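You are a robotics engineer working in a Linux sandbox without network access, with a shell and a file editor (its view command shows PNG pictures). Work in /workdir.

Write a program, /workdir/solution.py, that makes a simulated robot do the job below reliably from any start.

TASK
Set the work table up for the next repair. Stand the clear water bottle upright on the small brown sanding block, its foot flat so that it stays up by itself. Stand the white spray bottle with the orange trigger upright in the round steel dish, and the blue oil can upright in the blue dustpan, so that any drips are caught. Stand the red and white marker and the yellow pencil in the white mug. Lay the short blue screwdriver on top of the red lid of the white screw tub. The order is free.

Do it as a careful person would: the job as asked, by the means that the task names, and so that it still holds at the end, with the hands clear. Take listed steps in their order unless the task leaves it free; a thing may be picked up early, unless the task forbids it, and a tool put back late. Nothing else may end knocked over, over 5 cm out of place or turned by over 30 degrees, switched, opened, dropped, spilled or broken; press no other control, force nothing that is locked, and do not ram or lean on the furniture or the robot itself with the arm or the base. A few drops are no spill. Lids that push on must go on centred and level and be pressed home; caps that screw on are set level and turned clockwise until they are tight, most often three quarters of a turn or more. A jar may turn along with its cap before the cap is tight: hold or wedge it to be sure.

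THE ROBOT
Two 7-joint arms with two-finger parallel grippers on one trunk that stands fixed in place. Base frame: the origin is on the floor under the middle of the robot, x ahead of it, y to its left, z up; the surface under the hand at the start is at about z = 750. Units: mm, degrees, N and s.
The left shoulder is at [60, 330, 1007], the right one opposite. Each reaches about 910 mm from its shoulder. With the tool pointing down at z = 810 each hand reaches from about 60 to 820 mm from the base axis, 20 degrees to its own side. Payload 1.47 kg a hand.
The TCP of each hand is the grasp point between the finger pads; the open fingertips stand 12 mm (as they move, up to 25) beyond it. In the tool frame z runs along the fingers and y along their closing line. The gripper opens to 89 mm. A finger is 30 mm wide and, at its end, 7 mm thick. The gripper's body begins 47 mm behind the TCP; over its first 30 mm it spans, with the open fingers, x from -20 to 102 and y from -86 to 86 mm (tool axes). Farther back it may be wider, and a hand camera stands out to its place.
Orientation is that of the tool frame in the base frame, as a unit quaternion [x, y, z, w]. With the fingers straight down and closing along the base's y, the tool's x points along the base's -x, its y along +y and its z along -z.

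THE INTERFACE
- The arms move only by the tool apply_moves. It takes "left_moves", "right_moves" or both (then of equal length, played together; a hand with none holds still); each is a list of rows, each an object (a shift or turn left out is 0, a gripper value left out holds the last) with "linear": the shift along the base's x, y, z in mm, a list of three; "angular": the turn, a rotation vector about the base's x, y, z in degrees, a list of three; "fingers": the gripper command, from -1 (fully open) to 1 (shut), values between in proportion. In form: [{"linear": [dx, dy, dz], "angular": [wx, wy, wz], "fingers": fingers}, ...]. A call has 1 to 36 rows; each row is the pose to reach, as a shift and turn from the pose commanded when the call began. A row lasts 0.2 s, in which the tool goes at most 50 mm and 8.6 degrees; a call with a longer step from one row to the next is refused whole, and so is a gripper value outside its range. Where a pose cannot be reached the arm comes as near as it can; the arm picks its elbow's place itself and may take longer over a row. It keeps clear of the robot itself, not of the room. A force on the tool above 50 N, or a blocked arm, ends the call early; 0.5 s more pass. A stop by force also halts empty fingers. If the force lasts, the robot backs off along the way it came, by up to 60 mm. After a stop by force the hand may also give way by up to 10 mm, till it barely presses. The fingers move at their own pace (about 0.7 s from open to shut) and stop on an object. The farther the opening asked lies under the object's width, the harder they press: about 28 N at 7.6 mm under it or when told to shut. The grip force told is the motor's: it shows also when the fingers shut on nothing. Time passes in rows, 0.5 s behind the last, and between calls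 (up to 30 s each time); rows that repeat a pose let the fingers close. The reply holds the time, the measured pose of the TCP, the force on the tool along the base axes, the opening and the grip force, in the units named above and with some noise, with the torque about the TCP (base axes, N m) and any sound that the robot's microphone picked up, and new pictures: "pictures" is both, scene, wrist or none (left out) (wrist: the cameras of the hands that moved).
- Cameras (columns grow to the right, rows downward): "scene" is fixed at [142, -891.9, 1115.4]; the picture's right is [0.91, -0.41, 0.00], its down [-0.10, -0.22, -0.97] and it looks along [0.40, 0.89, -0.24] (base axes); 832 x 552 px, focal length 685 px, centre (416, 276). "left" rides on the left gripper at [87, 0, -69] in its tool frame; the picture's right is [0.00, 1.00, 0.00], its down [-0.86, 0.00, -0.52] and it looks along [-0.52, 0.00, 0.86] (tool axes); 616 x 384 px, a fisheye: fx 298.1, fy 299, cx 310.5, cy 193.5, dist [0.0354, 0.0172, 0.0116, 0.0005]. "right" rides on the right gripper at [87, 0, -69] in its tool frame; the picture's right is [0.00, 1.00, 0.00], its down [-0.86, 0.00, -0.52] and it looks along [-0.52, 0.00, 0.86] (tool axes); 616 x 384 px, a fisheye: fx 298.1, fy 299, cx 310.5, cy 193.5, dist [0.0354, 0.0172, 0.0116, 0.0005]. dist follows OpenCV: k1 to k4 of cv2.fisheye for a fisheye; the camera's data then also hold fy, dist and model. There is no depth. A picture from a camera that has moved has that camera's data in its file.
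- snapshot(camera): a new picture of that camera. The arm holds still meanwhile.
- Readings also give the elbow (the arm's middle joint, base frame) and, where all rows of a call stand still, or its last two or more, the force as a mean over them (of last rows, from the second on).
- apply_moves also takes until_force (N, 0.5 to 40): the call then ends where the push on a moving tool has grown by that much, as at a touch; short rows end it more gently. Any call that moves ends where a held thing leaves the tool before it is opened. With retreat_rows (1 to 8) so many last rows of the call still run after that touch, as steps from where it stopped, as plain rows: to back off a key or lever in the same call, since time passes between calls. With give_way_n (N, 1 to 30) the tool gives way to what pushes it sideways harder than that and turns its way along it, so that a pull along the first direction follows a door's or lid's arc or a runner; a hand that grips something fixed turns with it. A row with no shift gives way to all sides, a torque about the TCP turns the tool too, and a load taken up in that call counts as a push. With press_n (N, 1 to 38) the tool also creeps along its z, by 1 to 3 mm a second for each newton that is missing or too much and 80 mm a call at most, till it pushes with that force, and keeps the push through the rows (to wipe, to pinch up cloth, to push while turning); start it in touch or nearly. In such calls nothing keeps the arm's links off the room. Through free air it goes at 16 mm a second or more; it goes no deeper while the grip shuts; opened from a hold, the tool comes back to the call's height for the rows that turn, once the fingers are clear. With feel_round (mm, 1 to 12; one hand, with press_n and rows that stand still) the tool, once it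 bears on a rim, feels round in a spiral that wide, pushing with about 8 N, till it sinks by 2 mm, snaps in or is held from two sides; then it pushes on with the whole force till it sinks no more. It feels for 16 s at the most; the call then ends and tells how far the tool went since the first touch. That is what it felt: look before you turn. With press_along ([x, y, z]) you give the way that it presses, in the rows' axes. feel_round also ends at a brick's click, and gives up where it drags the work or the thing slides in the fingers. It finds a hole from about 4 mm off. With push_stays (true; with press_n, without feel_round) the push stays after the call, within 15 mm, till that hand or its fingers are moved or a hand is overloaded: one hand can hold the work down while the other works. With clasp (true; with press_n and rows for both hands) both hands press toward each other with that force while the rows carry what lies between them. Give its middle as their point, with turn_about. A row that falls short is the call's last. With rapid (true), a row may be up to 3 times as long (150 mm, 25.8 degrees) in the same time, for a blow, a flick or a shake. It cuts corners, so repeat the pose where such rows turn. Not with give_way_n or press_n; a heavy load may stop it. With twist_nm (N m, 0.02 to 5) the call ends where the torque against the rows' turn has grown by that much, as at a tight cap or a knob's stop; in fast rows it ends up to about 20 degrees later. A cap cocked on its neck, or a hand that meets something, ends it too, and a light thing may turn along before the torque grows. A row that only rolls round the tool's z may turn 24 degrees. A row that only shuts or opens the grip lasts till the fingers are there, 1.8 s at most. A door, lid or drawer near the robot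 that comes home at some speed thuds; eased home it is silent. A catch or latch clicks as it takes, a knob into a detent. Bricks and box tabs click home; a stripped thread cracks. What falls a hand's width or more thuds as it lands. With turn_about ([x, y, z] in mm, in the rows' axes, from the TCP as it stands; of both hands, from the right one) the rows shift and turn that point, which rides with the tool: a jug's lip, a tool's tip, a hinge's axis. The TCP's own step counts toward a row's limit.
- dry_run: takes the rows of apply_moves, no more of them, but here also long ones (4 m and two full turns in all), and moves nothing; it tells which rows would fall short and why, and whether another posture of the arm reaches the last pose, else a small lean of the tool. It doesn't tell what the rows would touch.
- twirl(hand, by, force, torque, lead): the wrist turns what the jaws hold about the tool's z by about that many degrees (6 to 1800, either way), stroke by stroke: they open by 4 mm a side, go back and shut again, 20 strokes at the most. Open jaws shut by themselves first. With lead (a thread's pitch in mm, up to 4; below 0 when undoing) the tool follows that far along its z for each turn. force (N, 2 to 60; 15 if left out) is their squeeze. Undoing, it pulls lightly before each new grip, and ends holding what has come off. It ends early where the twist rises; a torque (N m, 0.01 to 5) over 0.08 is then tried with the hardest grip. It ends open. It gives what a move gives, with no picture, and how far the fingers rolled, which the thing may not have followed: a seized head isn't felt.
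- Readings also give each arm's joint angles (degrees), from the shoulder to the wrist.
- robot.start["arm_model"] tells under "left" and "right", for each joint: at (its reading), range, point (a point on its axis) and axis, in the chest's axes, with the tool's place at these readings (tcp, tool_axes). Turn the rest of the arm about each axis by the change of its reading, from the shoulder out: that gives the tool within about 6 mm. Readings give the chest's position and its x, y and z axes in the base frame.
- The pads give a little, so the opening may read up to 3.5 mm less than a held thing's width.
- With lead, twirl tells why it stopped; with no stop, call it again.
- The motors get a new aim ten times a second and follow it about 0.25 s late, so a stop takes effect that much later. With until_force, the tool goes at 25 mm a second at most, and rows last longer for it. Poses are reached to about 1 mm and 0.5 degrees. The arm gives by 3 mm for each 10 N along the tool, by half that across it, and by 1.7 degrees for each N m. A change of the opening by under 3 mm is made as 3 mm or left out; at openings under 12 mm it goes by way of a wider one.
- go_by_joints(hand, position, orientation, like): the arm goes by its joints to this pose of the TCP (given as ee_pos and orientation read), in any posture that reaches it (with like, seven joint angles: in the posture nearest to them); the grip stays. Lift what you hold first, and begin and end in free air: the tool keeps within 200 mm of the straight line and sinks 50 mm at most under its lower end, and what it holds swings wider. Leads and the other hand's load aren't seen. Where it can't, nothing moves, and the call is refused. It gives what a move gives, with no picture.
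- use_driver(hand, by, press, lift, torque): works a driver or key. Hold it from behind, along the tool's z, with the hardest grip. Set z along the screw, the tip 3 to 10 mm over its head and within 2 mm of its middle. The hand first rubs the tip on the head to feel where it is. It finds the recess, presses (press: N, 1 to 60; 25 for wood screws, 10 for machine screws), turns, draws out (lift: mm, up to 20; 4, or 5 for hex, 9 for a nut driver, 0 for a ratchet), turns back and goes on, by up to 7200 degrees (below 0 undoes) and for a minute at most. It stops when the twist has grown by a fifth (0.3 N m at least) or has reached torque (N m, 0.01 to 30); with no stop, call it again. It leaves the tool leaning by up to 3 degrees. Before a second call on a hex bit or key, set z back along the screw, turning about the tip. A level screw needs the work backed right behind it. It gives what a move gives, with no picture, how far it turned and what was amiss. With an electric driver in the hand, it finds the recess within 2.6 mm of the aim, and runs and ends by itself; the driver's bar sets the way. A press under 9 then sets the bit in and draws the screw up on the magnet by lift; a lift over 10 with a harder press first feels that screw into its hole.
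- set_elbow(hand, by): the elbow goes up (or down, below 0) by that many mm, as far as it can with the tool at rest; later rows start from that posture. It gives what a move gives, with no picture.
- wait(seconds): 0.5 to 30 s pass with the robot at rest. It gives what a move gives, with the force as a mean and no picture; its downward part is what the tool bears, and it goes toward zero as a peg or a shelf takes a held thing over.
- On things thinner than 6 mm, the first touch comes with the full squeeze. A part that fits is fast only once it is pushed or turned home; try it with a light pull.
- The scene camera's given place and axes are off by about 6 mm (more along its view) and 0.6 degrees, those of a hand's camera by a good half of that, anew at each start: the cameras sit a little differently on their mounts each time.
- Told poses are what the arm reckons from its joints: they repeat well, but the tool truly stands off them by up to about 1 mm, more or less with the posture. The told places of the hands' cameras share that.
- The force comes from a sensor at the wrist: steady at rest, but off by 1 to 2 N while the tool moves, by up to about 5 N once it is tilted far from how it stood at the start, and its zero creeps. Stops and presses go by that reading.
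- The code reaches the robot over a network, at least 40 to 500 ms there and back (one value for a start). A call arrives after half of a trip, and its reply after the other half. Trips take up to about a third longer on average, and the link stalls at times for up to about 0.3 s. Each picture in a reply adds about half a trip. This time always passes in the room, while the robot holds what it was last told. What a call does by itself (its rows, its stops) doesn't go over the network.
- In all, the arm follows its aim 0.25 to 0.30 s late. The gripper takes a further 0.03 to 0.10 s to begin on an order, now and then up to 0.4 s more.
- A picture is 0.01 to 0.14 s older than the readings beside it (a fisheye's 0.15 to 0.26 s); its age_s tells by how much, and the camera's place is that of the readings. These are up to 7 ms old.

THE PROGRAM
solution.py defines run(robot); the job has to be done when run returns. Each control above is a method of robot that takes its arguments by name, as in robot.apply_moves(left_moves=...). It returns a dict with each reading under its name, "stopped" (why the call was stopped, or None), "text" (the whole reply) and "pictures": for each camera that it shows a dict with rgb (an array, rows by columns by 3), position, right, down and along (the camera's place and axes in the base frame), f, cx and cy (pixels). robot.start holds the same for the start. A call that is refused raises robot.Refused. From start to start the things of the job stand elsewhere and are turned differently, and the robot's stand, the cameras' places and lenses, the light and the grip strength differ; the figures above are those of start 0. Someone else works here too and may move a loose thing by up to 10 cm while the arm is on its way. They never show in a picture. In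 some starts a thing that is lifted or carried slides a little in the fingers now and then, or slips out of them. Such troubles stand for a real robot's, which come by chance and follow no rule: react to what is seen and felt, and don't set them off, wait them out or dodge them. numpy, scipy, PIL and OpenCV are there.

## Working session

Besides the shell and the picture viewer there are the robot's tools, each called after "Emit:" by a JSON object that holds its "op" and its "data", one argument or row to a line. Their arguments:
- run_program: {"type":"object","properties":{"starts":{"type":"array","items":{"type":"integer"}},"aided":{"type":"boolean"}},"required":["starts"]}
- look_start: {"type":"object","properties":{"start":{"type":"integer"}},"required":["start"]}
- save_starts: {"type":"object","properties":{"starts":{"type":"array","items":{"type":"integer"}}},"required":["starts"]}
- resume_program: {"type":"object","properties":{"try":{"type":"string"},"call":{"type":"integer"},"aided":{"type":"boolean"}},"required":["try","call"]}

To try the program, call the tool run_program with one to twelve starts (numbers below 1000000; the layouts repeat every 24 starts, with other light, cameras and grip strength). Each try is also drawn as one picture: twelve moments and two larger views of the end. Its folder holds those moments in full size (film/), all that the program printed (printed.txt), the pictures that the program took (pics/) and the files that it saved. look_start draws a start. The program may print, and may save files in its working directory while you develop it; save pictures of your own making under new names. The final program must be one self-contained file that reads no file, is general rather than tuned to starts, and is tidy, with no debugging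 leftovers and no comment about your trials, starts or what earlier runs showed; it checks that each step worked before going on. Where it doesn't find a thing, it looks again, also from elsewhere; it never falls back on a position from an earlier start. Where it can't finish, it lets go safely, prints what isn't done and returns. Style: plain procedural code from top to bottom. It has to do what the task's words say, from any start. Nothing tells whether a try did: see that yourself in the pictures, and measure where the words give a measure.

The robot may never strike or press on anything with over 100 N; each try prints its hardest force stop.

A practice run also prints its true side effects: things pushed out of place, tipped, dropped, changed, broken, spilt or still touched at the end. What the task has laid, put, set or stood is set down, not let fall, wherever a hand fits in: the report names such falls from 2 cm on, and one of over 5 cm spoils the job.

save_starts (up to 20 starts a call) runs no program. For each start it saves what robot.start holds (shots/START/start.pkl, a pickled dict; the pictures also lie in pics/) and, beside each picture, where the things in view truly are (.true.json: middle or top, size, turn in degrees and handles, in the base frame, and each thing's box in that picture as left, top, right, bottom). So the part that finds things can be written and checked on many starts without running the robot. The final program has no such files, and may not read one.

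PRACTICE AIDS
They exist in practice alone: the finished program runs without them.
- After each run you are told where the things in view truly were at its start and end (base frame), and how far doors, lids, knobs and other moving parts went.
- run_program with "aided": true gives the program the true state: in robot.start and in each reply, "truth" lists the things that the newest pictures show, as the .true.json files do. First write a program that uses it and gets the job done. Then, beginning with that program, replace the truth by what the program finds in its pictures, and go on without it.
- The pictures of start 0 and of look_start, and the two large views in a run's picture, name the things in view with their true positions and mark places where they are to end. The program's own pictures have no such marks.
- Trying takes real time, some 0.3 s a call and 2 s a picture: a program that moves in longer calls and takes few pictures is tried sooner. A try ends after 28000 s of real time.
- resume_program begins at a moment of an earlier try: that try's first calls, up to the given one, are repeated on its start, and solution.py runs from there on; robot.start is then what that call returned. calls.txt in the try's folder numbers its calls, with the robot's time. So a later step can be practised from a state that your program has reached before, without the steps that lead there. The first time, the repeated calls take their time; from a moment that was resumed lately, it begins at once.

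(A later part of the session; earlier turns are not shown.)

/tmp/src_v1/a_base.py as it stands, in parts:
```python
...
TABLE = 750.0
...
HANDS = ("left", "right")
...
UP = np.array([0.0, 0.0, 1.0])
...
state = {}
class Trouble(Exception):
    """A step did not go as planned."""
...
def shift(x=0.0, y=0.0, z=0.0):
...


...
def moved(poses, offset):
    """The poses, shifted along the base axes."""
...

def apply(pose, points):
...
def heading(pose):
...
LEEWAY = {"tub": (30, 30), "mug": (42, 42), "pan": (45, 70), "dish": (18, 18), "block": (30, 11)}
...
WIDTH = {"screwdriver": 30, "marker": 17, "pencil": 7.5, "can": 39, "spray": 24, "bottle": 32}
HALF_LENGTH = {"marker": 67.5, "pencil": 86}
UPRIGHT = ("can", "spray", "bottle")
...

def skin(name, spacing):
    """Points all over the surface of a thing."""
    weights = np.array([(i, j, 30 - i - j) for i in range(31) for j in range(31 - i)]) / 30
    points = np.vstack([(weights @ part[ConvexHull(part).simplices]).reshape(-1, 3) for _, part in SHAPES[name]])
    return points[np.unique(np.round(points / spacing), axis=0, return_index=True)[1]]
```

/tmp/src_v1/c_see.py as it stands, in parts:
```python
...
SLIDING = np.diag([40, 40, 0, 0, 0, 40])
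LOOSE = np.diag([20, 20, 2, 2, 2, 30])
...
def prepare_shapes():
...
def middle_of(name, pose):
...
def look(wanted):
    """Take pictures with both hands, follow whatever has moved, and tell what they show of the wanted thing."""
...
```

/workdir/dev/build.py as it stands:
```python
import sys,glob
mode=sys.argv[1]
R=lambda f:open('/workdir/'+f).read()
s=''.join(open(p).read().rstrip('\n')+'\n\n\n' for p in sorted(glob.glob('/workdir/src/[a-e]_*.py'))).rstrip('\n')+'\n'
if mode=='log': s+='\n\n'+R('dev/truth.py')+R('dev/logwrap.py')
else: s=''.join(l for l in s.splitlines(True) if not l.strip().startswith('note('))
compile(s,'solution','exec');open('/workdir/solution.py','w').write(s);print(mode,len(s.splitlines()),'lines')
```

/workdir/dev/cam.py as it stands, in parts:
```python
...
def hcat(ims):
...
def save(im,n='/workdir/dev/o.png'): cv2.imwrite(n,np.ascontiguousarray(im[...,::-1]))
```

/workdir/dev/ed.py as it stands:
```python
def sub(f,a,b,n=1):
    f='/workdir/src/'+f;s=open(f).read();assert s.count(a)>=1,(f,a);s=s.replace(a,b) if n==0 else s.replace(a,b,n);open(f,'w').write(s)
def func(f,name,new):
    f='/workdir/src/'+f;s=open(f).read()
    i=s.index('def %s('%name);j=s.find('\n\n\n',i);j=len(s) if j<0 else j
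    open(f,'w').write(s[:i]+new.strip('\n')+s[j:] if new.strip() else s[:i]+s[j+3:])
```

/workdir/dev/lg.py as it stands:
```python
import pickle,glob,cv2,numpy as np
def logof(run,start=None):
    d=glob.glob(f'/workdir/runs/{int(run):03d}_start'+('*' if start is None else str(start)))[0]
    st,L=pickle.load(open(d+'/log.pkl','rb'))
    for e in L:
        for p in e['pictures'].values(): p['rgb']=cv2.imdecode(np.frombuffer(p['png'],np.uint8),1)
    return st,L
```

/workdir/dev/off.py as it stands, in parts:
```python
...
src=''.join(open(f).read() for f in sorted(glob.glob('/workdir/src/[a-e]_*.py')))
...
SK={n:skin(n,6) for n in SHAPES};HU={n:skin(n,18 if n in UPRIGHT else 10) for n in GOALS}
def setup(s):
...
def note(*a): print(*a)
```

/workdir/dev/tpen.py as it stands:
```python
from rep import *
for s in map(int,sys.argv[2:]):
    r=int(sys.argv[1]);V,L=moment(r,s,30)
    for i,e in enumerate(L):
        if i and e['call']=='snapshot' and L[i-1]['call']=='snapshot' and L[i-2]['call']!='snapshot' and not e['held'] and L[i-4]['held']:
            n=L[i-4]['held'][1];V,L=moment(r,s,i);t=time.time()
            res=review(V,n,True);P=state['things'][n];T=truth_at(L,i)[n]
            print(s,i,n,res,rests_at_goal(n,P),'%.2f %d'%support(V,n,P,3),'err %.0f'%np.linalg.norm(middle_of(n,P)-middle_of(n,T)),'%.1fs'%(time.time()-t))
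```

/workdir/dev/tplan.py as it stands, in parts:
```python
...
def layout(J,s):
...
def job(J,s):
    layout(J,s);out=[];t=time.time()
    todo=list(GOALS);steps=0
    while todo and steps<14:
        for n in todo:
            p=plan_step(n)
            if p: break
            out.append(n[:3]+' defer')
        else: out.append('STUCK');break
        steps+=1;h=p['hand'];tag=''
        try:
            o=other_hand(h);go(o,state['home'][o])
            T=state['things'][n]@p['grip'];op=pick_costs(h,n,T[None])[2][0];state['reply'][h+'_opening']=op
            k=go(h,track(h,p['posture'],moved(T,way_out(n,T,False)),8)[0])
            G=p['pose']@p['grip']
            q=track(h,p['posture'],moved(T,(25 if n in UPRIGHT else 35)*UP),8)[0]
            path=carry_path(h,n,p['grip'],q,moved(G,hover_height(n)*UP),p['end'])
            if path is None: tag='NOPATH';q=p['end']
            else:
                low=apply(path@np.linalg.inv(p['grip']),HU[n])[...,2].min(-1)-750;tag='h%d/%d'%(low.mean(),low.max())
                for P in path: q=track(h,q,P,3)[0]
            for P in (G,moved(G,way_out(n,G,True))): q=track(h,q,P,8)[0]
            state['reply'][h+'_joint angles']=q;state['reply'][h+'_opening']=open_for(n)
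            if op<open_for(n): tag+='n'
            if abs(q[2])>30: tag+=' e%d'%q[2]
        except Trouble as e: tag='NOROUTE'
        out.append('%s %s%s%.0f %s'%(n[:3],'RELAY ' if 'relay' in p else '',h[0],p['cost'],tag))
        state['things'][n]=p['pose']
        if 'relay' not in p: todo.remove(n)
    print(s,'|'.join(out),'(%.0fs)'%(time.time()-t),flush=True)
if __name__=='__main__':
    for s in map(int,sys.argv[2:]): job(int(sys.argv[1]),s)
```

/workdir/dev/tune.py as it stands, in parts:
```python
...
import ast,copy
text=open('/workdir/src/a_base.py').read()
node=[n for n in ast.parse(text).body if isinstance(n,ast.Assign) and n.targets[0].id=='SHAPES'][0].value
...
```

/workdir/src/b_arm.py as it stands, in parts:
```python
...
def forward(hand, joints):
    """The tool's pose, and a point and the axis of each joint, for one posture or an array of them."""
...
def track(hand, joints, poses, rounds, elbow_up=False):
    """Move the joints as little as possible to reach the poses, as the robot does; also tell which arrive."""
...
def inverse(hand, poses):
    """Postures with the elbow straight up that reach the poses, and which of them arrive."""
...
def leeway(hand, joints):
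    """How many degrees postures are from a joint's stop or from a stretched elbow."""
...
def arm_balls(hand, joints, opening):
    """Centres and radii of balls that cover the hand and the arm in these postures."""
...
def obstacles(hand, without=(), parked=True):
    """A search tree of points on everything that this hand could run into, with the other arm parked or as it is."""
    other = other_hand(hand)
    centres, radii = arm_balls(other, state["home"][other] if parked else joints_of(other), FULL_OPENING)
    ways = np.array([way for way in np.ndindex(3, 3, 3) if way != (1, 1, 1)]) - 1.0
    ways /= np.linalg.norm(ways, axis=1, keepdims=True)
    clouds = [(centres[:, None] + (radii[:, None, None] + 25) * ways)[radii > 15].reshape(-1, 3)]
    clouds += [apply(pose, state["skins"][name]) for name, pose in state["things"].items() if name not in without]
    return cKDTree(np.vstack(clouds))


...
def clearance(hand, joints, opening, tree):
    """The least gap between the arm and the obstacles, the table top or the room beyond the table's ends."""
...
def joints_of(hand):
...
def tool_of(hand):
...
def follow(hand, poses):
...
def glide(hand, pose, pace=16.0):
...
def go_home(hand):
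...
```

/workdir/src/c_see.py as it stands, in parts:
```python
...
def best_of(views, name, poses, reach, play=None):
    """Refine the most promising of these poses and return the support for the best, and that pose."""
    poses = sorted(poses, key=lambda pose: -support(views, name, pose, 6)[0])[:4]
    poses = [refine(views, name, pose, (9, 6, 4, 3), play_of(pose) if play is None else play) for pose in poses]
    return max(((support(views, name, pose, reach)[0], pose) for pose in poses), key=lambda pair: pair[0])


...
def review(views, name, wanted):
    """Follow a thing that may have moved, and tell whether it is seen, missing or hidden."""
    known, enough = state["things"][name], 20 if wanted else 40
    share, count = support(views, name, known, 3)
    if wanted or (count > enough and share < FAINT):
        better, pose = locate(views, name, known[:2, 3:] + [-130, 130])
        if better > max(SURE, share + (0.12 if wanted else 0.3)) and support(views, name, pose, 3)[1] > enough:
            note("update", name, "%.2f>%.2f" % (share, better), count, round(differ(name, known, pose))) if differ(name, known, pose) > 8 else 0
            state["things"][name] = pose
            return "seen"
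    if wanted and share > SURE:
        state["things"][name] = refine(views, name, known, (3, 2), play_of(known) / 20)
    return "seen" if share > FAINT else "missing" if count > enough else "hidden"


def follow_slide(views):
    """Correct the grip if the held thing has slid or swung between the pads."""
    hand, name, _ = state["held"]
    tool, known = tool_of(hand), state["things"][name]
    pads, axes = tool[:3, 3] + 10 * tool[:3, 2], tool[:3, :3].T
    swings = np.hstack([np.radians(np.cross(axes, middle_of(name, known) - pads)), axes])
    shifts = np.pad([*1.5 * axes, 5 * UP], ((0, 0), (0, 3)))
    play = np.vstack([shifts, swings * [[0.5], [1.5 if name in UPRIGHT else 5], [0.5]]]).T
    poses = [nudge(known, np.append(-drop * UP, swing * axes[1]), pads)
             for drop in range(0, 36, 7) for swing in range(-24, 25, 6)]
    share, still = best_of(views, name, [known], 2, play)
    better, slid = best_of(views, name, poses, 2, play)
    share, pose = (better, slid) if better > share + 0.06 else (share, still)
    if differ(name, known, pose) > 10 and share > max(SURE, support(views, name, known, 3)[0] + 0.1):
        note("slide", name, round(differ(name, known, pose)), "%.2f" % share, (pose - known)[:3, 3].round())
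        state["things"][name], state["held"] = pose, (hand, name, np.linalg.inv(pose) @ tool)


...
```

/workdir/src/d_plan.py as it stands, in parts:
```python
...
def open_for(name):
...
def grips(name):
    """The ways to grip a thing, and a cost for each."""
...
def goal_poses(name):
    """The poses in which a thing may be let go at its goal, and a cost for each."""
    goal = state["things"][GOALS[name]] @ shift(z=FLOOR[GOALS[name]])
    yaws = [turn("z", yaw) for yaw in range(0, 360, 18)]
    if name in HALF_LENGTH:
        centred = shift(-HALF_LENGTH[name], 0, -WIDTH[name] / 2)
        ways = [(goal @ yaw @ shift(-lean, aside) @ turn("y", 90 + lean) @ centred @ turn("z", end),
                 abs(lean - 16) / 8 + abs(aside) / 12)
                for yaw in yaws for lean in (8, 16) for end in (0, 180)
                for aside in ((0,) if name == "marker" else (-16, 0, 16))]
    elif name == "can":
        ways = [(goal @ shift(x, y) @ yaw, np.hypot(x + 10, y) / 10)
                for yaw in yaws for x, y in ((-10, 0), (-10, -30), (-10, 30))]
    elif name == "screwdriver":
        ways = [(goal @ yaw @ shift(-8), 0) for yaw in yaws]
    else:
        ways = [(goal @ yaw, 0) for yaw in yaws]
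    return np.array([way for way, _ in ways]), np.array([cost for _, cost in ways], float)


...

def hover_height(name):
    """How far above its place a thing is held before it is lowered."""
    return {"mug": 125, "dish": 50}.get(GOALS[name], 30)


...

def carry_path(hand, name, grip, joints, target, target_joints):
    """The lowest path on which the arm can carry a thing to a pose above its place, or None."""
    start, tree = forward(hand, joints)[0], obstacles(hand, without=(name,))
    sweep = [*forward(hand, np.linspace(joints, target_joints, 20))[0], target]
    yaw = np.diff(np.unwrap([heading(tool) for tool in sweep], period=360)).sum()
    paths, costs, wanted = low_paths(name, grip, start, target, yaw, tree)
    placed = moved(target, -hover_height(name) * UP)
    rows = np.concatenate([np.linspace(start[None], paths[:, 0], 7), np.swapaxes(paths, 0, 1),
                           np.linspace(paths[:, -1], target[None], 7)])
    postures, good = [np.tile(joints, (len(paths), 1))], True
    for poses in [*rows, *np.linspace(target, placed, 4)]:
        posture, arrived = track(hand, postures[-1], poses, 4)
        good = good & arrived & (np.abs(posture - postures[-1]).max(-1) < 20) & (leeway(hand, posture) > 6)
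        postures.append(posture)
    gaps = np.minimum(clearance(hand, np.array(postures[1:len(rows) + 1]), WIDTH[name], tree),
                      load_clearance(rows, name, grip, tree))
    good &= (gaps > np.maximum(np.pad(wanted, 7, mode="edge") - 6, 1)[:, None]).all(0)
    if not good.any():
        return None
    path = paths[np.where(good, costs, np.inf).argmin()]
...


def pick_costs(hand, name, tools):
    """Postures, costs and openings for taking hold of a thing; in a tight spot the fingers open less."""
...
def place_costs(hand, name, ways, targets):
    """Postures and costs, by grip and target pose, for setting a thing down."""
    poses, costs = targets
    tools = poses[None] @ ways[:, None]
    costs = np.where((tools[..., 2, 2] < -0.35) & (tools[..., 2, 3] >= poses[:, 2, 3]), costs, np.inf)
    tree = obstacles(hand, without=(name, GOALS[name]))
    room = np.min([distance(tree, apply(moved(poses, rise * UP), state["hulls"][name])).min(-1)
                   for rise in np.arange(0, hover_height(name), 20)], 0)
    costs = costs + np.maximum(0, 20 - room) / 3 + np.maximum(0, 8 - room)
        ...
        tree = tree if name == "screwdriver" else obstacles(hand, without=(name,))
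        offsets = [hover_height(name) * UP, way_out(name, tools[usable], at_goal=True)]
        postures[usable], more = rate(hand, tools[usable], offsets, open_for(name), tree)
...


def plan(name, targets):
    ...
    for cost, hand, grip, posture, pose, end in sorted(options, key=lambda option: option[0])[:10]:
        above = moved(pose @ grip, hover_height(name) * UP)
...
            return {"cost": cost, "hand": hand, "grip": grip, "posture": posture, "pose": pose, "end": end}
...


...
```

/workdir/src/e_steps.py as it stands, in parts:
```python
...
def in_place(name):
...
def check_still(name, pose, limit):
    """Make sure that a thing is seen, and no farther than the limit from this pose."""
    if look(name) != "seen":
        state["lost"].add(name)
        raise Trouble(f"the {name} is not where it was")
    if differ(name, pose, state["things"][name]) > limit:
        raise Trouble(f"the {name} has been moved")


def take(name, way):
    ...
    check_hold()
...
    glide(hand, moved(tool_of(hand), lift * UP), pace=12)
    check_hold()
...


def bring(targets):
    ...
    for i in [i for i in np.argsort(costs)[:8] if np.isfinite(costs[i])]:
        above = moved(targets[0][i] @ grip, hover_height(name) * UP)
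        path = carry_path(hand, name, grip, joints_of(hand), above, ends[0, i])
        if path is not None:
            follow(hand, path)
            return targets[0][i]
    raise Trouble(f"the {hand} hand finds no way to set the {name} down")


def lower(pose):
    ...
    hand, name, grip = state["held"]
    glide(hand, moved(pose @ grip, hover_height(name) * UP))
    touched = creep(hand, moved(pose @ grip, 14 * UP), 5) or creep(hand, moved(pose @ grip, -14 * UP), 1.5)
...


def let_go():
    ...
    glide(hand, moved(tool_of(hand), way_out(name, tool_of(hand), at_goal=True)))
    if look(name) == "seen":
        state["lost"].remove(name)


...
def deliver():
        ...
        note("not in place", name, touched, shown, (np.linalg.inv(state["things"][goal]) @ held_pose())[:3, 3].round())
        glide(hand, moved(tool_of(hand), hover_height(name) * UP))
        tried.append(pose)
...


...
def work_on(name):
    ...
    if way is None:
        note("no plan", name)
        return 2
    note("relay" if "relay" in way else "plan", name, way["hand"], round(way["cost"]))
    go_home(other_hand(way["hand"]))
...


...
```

```bash
cd /workdir/dev; cat > t1.py <<'E'
from off import *
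setup(17);prepare_shapes()
ways,_=grips('can');P,_=goal_poses('can');tools=(P[None]@ways[:,None]).reshape(-1,4,4)[::2]
j,ok=inverse('right',tools);c,r=arm_balls('right',j[ok],60);print(c.shape)
tree=obstacles('right',('can',));pts=tree.data;print(len(pts))
ref=None
for kw in (dict(),dict(balanced_tree=False,compact_nodes=False),dict(balanced_tree=False,compact_nodes=False,leafsize=48),dict(balanced_tree=False,leafsize=64)):
  for eps in (0,.1,.3):
    t=time.time();T=cKDTree(pts,**kw);t1=time.time();d=np.minimum(130,T.query(c,distance_upper_bound=130,eps=eps)[0]);t2=time.time()
    g=(d-r).min(-1)
    if ref is None: ref=g
    print(kw,eps,'%.3f %.3f'%(t1-t,t2-t1),np.abs(g-ref)[ref<30].max().round(2))
E
python t1.py
```

```text
(594, 59, 3)
21557
{} 0 0.007 0.789 0.0
{} 0.1 0.009 0.669 0.0
{} 0.3 0.005 0.504 0.0
{'balanced_tree': False, 'compact_nodes': False} 0 0.005 0.235 0.0
{'balanced_tree': False, 'compact_nodes': False} 0.1 0.005 0.200 1.03
{'balanced_tree': False, 'compact_nodes': False} 0.3 0.005 0.165 1.03
{'balanced_tree': False, 'compact_nodes': False, 'leafsize': 48} 0 0.003 0.192 0.0
{'balanced_tree': False, 'compact_nodes': False, 'leafsize': 48} 0.1 0.004 0.164 1.03
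{'balanced_tree': False, 'compact_nodes': False, 'leafsize': 48} 0.3 0.004 0.130 1.03
{'balanced_tree': False, 'leafsize': 64} 0 0.005 0.605 0.0
{'balanced_tree': False, 'leafsize': 64} 0.1 0.006 0.571 0.0
{'balanced_tree': False, 'leafsize': 64} 0.3 0.007 0.470 0.0
```

```bash
cd /workdir/dev; python - <<'E'
from ed import *
sub('b_arm.py','return cKDTree(np.vstack(clouds))','return cKDTree(np.vstack(clouds), leafsize=48, compact_nodes=False, balanced_tree=False)')
E
export OMP_NUM_THREADS=1; (timeout 570 python tplan.py 2 $(seq 0 19) > a.txt 2>&1 &  timeout 570 python tplan.py 2 $(seq 20 39) > b.txt 2>&1; wait); cat a.txt b.txt | sed 's/ h[0-9]*\// \//g'
```

```text
0 scr r6 /103|mar l9 /130|pen l17 /156|can r4 /119|spr l1 /66|bot r1 /59 (15s)
1 scr r8 /120 e59|mar r8 /130 e35|pen l20 /156|can RELAY l10 /30|can r2 /83|spr l1 /66|bot r1 /59 (15s)
2 scr r6 /103|mar l20 /130n|pen l20 /173|can RELAY l5 /30|can l4 /33|spr l0 /66|bot r0 /59 (17s)
3 scr r4 /103|mar r18 /130|pen r21 /173|can l4 /84|spr l1 /66|bot r1 /59 (14s)
4 scr l6 /103|mar r21 /132n|pen r17 /138|can l3 /155|spr l1 /66|bot r1 /59 (14s)
5 scr r4 /103|mar r10 /130|pen l16 /137|can RELAY l2 /30|can r1 /47|spr l1 /66|bot r1 /59 (17s)
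6 scr l5 /119|mar RELAY r12 /124|mar r9 /132|pen r20 /173|can RELAY l3 /30|can r1 /119|spr l1 /66|bot r1 /59 (25s)
7 scr l4 /120|mar r8 /130|pen r22 /155|can r3 /119|spr l1 /66|bot r1 /59 (8s)
8 scr l4 /103|mar RELAY r19 /124|mar r9 /130 e41|pen r15 /131|can l11 /84|spr l1 /66|bot r1 /59 (18s)
9 scr r9 /119|mar l10 /130|pen l14 /156|can r5 /101|spr l1 /66|bot r0 /59 (7s)
10 scr defer|mar r8 /130|scr defer|pen r25 /138|scr defer|can RELAY l5 /30|scr defer|can l5 /47|scr defer|spr l0 /65|scr defer|bot r1 /59|scr defer|STUCK (59s)
11 scr l11 /103|mar l8 /132|pen r19 /173|can RELAY l5 /30|can r1 /33|spr l1 /66|bot r1 /59 (12s)
12 scr r7 /103|mar l8 /130|pen r20 /156 e-39|can RELAY l3 /30|can r4 /83|spr l1 /66|bot r1 /59 (16s)
13 scr l5 /103|mar r13 /130|pen r16 /138|can RELAY l3 /30|can r2 /101|spr l1 /66|bot r1 /59 (14s)
14 scr l4 /103|mar r9 /132|pen r14 /156|can l3 /102|spr l1 /66|bot r1 /59 (10s)
15 scr l11 /103|mar l8 /130|pen RELAY r23 /127|pen l15 /156|can defer|spr l1 /65|can defer|bot r0 /59|can defer|STUCK (28s)
16 scr r8 /103|mar r9 /130|pen RELAY l22 /127|pen l18 /137|can r2 /101|spr l1 /65|bot r1 /59 (18s)
17 scr r5 /120|mar l9 /132|pen l19 /137|can l4 /84|spr l1 /66|bot r2 /59 (12s)
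18 scr r5 /103|mar l9 /132 e33|pen r21 /173|can RELAY l3 /30|can r2 /65|spr l1 /66|bot r1 /59 (12s)
19 scr l4 /103|mar r9 /130|pen RELAY r16 /127|pen r17 /156|can r3 /33|spr l2 /66|bot r1 /59 (15s)
20 scr r4 /119|mar l11 /130|pen RELAY l22 /127|pen l13 /156|can r2 /47|spr l1 /66|bot r1 /59 (21s)
21 scr r9 /103|mar l12 /130|pen r24 /132|can l5 /119|spr l1 /66|bot r0 /59 (10s)
22 scr l14 /120n|mar RELAY l15 /124|mar r8 /132|pen r23 /174|can l5 /65|spr l2 /66|bot r1 /59 (16s)
23 scr r5 /103|mar r9 /130|pen l17 /132 e-61|can RELAY l4 /30|can r2 /101|spr l1 /66|bot r0 /59 (17s)
24 scr l4 /103|mar l9 /132|pen l19 /137|can r4 /84|spr l1 /66|bot r1 /59 (10s)
25 scr defer|mar l24 /132|scr defer|pen r22 /155|scr defer|can RELAY l4 /66|scr RELAY r29 /101|scr l20 /119|can r1 /83|spr l1 /66|bot r0 /59 (63s)
26 scr r4 /120|mar RELAY l13 /124|mar l8 /132|pen l14 /156|can l3 /119|spr l1 /66|bot r0 /59 (14s)
27 scr l4 /119|mar l8 /132|pen l18 /156|can r3 /119|spr l1 /65|bot r1 /59 (10s)
28 scr l4 /103|mar l9 /130|pen r16 /156|can l2 /173|spr l1 /66|bot r1 /59 (10s)
29 scr l4 /103|mar r9 /132|pen r16 /131|can r2 /120|spr l1 /66|bot r1 /59 (14s)
30 scr r7 /120 e-34|mar RELAY r22 /124|mar r8 /130|pen r16 /131|can r1 /83|spr l1 /66|bot r0 /59 (14s)
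31 scr r15 /103|mar l8 /130|pen l18 /155|can l5 /119|spr l1 /66|bot r1 /59 (8s)
32 scr r6 /103|mar RELAY l14 /124|mar l7 /130|pen r18 /156 e34|can l3 /84|spr l1 /65|bot r1 /59 (16s)
33 scr RELAY l3 /37|scr l8 /103|mar l8 /130|pen l28 /155|can l7 /83|spr l0 /66|bot r1 /59 (33s)
34 scr r5 /103|mar l8 /132 e33|pen l19 /156|can l4 /33|spr l0 /66|bot r1 /59 (9s)
35 scr r15 /120|mar r9 /130|pen r19 /156|can l4 /65|spr l1 /66|bot r1 /59 (9s)
36 scr r5 /120|mar r12 /130 e52|pen l19 /137|can r3 /66|spr l1 /66|bot r1 /59 (16s)
37 scr r4 /119|mar l10 /130|pen l16 /131|can r2 /84|spr l1 /66|bot r1 /59 (12s)
38 scr l4 /138|mar l14 /132|pen l24 /138 e59|can l3 /33|spr l1 /65|bot r1 /59 (8s)
39 scr l5 /119|mar r15 /130|pen RELAY r14 /127|pen r13 /170|can r3 /84|spr l1 /66|bot r0 /59 (37s)
```

```bash
cd /workdir/dev; cat > tmap.py <<'E'
from tplan import *
from cam import hcat,save
def topmap(extra=()):
    im=np.full((700,1150,3),255,np.uint8)
    for n,P in state['things'].items():
        for p in apply(P,SK[n]): cv2.circle(im,(int(650-p[1]),int(950-p[0])),1,(int(min(255,p[2]-750)),0,200),-1)
        cv2.putText(im,n,(int(650-P[1,3]),int(950-P[0,3])),0,.5,(0,120,0),1)
    return cv2.resize(im,None,fx=.65,fy=.65,interpolation=cv2.INTER_AREA)
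if __name__=='__main__':
    ims=[]
    for a in sys.argv[2:]:
        s,n=a.split(':');layout(int(sys.argv[1]),int(s));ims.append(topmap())
        ways,c=grips(n);print(n,state['things'][n][:3,3],heading(state['things'][n]))
        for h in HANDS:
            tools=state['things'][n]@ways;j,ok=inverse(h,tools);ok&=leeway(h,j)>8
            cl=clearance(h,j,open_for(n)-16,obstacles(h,(n,)));pc=pick_costs(h,n,tools)[1]
            print(h,ok.sum(),np.sort(cl[ok])[::-1][:6],np.sort(pc)[:6],'goal',np.sort(place_costs(h,n,ways,goal_poses(n))[1].min(1))[:4])
    save(hcat(ims))
E
python tmap.py 2 10:screwdriver 15:can
```

```text
screwdriver [463.6  67.1 750. ] 35.53969451025312
left 108 [ 0.7  0.7 -0.3 -0.3 -0.4 -0.4] [inf inf inf inf inf inf] goal [0. 0. 0. 0.]
right 72 [ 0.7  0.7 -0.3 -0.3 -0.4 -0.4] [inf inf inf inf inf inf] goal [0. 0. 0. 0.]
can [756.  215.6 750. ] -45.646364817249484
left 3 [60. 60. 60.] [inf inf inf inf inf inf] goal [0. 0. 0. 0.]
right 0 [] [inf inf inf inf inf inf] goal [0. 0. 0. 0.]
```

View /workdir/dev/o.png

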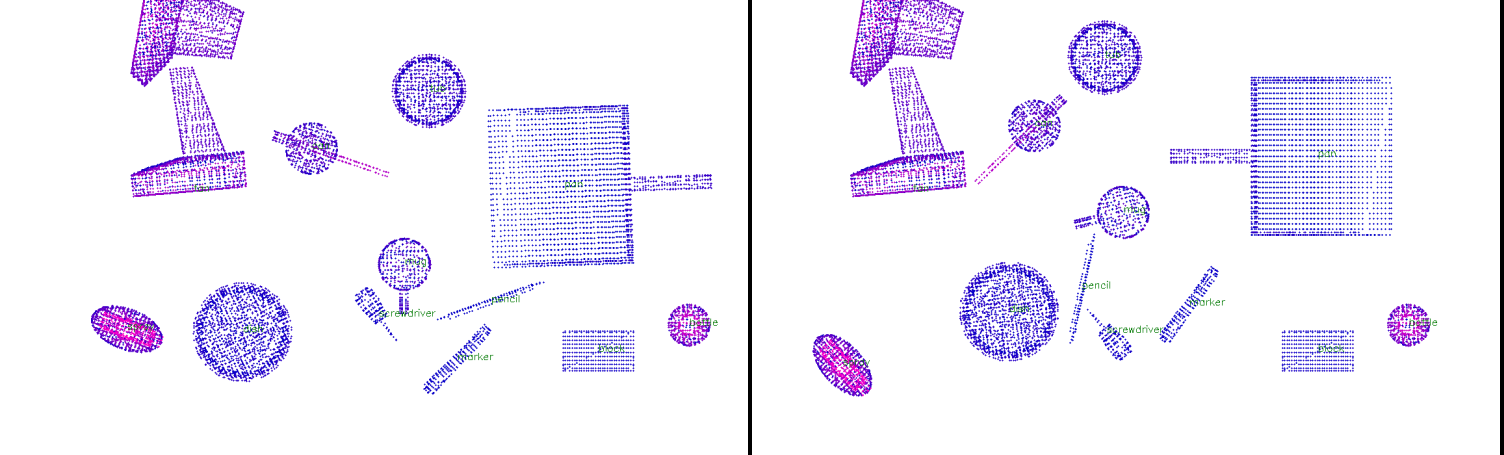

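```bash
cd /workdir/dev; python - <<'E'
from ed import *
D='d_plan.py';B='b_arm.py';E_='e_steps.py';C='c_see.py';A='a_base.py'
sub(A,'''def skin(name, spacing):''','''def on_end(name, pose):
    """Whether a thing is a pen that stands on one of its ends."""
    return name in HALF_LENGTH and abs(pose[2, 0]) > 0.7


def foot_of(name, pose):
    """The point on which a thing rests."""
    if on_end(name, pose):
        pose = pose @ shift(-np.sign(pose[2, 0]) * HALF_LENGTH[name], 0, WIDTH[name] / 2)
    return pose[:3, 3]


def skin(name, spacing):''')
func(D,'hover_height','''
def hover_height(name, pose):
    """How far above its place a thing is held before it is lowered."""
    return 125 if on_end(name, pose) else 50 if name == "spray" else 30
''')
sub(D,'''def carry_path(hand, name, grip, joints, target, target_joints):
    """The lowest path on which the arm can carry a thing to a pose above its place, or None."""
    start, tree = forward(hand, joints)[0], obstacles(hand, without=(name,))
    sweep = [*forward(hand, np.linspace(joints, target_joints, 20))[0], target]
''','''def carry_path(hand, name, grip, joints, place, place_joints):
    """The lowest path on which the arm can carry a thing to just above its place, or None."""
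    start, target = forward(hand, joints)[0], moved(place @ grip, hover_height(name, place) * UP)
    tree = obstacles(hand, without=(name,))
    sweep = [*forward(hand, np.linspace(joints, place_joints, 20))[0], target]
''')
sub(D,'''    placed = moved(target, -hover_height(name) * UP)
''','')
sub(D,'np.linspace(target, placed, 4)','np.linspace(target, place @ grip, 4)')
sub(D,'''    tools = poses[None] @ ways[:, None]
''','''    tools, hover = poses[None] @ ways[:, None], hover_height(name, poses[0])
''')
sub(D,'np.arange(0, hover_height(name), 20)','np.arange(0, hover, 20)')
sub(D,'offsets = [hover_height(name) * UP,','offsets = [hover * UP,')
sub(D,'''        above = moved(pose @ grip, hover_height(name) * UP)
        if carry_path(hand, name, grip, posture, above, end) is not None:''','''        lifted = track(hand, posture, moved(state["things"][name] @ grip, lift_height(name) * UP), 6)[0]
        if carry_path(hand, name, grip, lifted, pose, end) is not None:''')
sub(D,'''def hover_height(''','''def lift_height(name):
    """How far a thing is lifted before the grip is checked."""
    return 110 if on_end(name, state["things"][name]) else 25 if name in UPRIGHT else 35


def hover_height(''')
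sub(E_,'''    lift = 25 if name in UPRIGHT else 110 if name in HALF_LENGTH and in_place(name) else 35
    glide(hand, moved(tool_of(hand), lift * UP), pace=12)''','''    glide(hand, moved(tool_of(hand), lift_height(name) * UP), pace=12)''')
sub(E_,'''        above = moved(targets[0][i] @ grip, hover_height(name) * UP)
        path = carry_path(hand, name, grip, joints_of(hand), above, ends[0, i])''','''        path = carry_path(hand, name, grip, joints_of(hand), targets[0][i], ends[0, i])''')
sub(E_,'glide(hand, moved(pose @ grip, hover_height(name) * UP))','glide(hand, moved(pose @ grip, hover_height(name, pose) * UP))')
sub(E_,'glide(hand, moved(tool_of(hand), hover_height(name) * UP))','glide(hand, moved(tool_of(hand), hover_height(name, pose) * UP))')
sub(E_,'''    if look(name) == "seen":
        state["lost"].remove(name)
''','''    if look(name) != "seen":
        go_home(hand)
        if look(name) != "seen":
            return
    state["lost"].remove(name)
''')
sub(E_,'''        note("no plan", name)
''','''        note("no plan", name)
        state["lost"].add(name)
''')
func(C,'play_of','''
def swings(name, pose, pivot, axes):
    """The twists that turn a thing by one degree about these axes through a pivot."""
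    return np.hstack([np.radians(np.cross(axes, middle_of(name, pose) - pivot)), axes])


def play_of(name, pose):
    """A pen on end leans about its foot, a thing flat on the table slides and turns, any other may also tilt or sink."""
    if on_end(name, pose):
        return np.vstack([8 * np.eye(6)[:2], 6 * swings(name, pose, foot_of(name, pose), np.eye(3)[:2])]).T
    return SLIDING if abs(pose[2, 3] - TABLE) < 0.01 and pose[2, 2] > 0.9999 else LOOSE
''')
sub(C,'play_of(pose) if play is None','play_of(name, pose) if play is None')
sub(C,'play_of(known)','play_of(name, known)')
sub(C,'''    if name in HALF_LENGTH:
        foot = (pose @ shift(-np.sign(pose[2, 0]) * HALF_LENGTH[name], 0, WIDTH[name] / 2))[:3, 3]
        rests = abs(pose[2, 0]) > 0.7 and foot[2] < 20
    else:
        foot = pose[:3, 3]
        rests = pose[2, 2] > 0.99 and abs(foot[2]) < 11
''','''    foot = foot_of(name, pose)
    if name in HALF_LENGTH:
        rests = on_end(name, pose) and foot[2] < 20
    else:
        rests = pose[2, 2] > 0.99 and abs(foot[2]) < 11
''')
sub(C,'''    swings = np.hstack([np.radians(np.cross(axes, middle_of(name, known) - pads)), axes])
''','')
sub(C,'play = np.vstack([shifts, swings * [[0.5]','play = np.vstack([shifts, swings(name, known, pads, axes) * [[0.5]')
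sub(E_,'''    raise Trouble(f"the {hand} hand finds no way''','''    raise Trouble(f"the {hand} hand finds no way''')
sub(E_,'''            follow(hand, path)
''','''            follow(hand, path)
            note("carried", name, len(path), "elbow", joints_of(hand)[2]) if abs(joints_of(hand)[2]) > 30 else 0
''')
E
sed -i "s/moved(G,hover_height(n)\*UP),p\['end'\]/p['pose'],p['end']/" tplan.py
export OMP_NUM_THREADS=1; (timeout 550 python tpen.py 9 100 101 102 103 104 105 | grep -v update > a.txt &  timeout 550 python tpen.py 9 106 107 108 109 110 111 | grep -v update > b.txt; wait); cat a.txt b.txt | grep -E "pencil|marker|missing|hidden"; python tplan.py 0 4 7; python build.py log
```

```text
100 84 marker seen True 0.57 28 err 14 2.6s
100 109 pencil seen False 0.87 88 err 5 1.6s
100 142 pencil seen True 0.76 49 err 6 1.6s
101 85 marker seen True 0.70 74 err 7 3.4s
101 102 pencil seen False 0.86 84 err 6 1.1s
101 130 pencil missing True 0.00 33 err 20 1.4s
102 87 marker seen True 0.71 68 err 3 3.3s
102 118 pencil seen True 0.57 23 err 2 1.4s
103 56 marker seen True 0.69 26 err 9 3.3s
103 86 pencil seen True 0.59 35 err 2 1.9s
104 86 marker seen True 0.64 27 err 6 3.1s
104 118 pencil missing True 0.00 37 err 18 2.0s
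105 84 marker seen True 0.70 29 err 12 2.9s
105 113 pencil seen False 0.52 30 err 9 1.9s
106 84 marker seen True 0.59 29 err 1 3.6s
106 116 pencil missing True 0.00 37 err 31 1.6s
107 99 marker seen True 0.52 45 err 2 3.2s
107 131 pencil seen True 0.52 23 err 49 1.3s
108 81 marker seen False 0.83 121 err 1 2.3s
108 111 marker seen True 0.63 50 err 2 2.8s
108 141 pencil seen True 0.66 40 err 9 1.7s
109 85 marker seen True 0.64 45 err 2 3.0s
109 114 pencil missing True 0.00 32 err 25 1.6s
110 86 marker seen True 0.68 30 err 13 2.8s
110 114 pencil seen True 0.54 29 err 7 1.8s
111 78 marker seen False 0.83 133 err 5 2.8s
111 107 marker seen True 0.65 28 err 1 2.8s
111 139 pencil seen True 0.56 42 err 13 1.9s
4 scr r10 h72/103|mar r8 h78/132|pen RELAY l14 h34/37|pen r15 h122/173|can l5 h77/120|spr l2 h48/66|bot r1 h46/59 (13s)
7 scr r18 h90/119n|mar l18 h84/130 e-30|pen l19 h68/138|can r5 h47/83|spr l1 h54/66|bot r1 h46/59 (7s)
log 1426 lines
```

```bash
cd /workdir/dev; python - <<'E'
from ed import *
C='c_see.py'
sub(C,'''        rests = on_end(name, pose) and foot[2] < 20
    else:
        rests = pose[2, 2] > 0.99 and abs(foot[2]) < 11
    return bool(rests and np.linalg.norm(foot[:2] / LEEWAY[goal]) < 1)''','''        rests, spot = on_end(name, pose) and foot[2] < 20, (foot + middle_of(name, pose)) / 2
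    else:
        rests, spot = pose[2, 2] > 0.99 and abs(foot[2]) < 11, foot
    return bool(rests and np.linalg.norm(spot[:2] / LEEWAY[goal]) < 1)''')
sub(C,'8 * np.eye(6)[:2]','4 * np.eye(6)[:2]')
E
export OMP_NUM_THREADS=1; python tpen.py 9 105 107 108| grep -E "pencil|marker"; python build.py log
```

```text
update marker 0.34>0.70 35.0 27
105 84 marker seen True 0.70 27 err 8 2.5s
105 113 pencil missing True 0.12 47 err 17 1.6s
update marker 0.15>0.52 66.0 33
107 99 marker seen True 0.52 45 err 2 3.1s
107 131 pencil missing True 0.00 22 err 22 1.3s
108 81 marker seen False 0.83 121 err 1 2.3s
update marker 0.13>0.64 62.0 36
108 111 marker seen True 0.64 45 err 12 2.6s
update pencil 0.02>0.64 54.0 35
108 141 pencil seen True 0.64 42 err 8 1.6s
log 1426 lines
```

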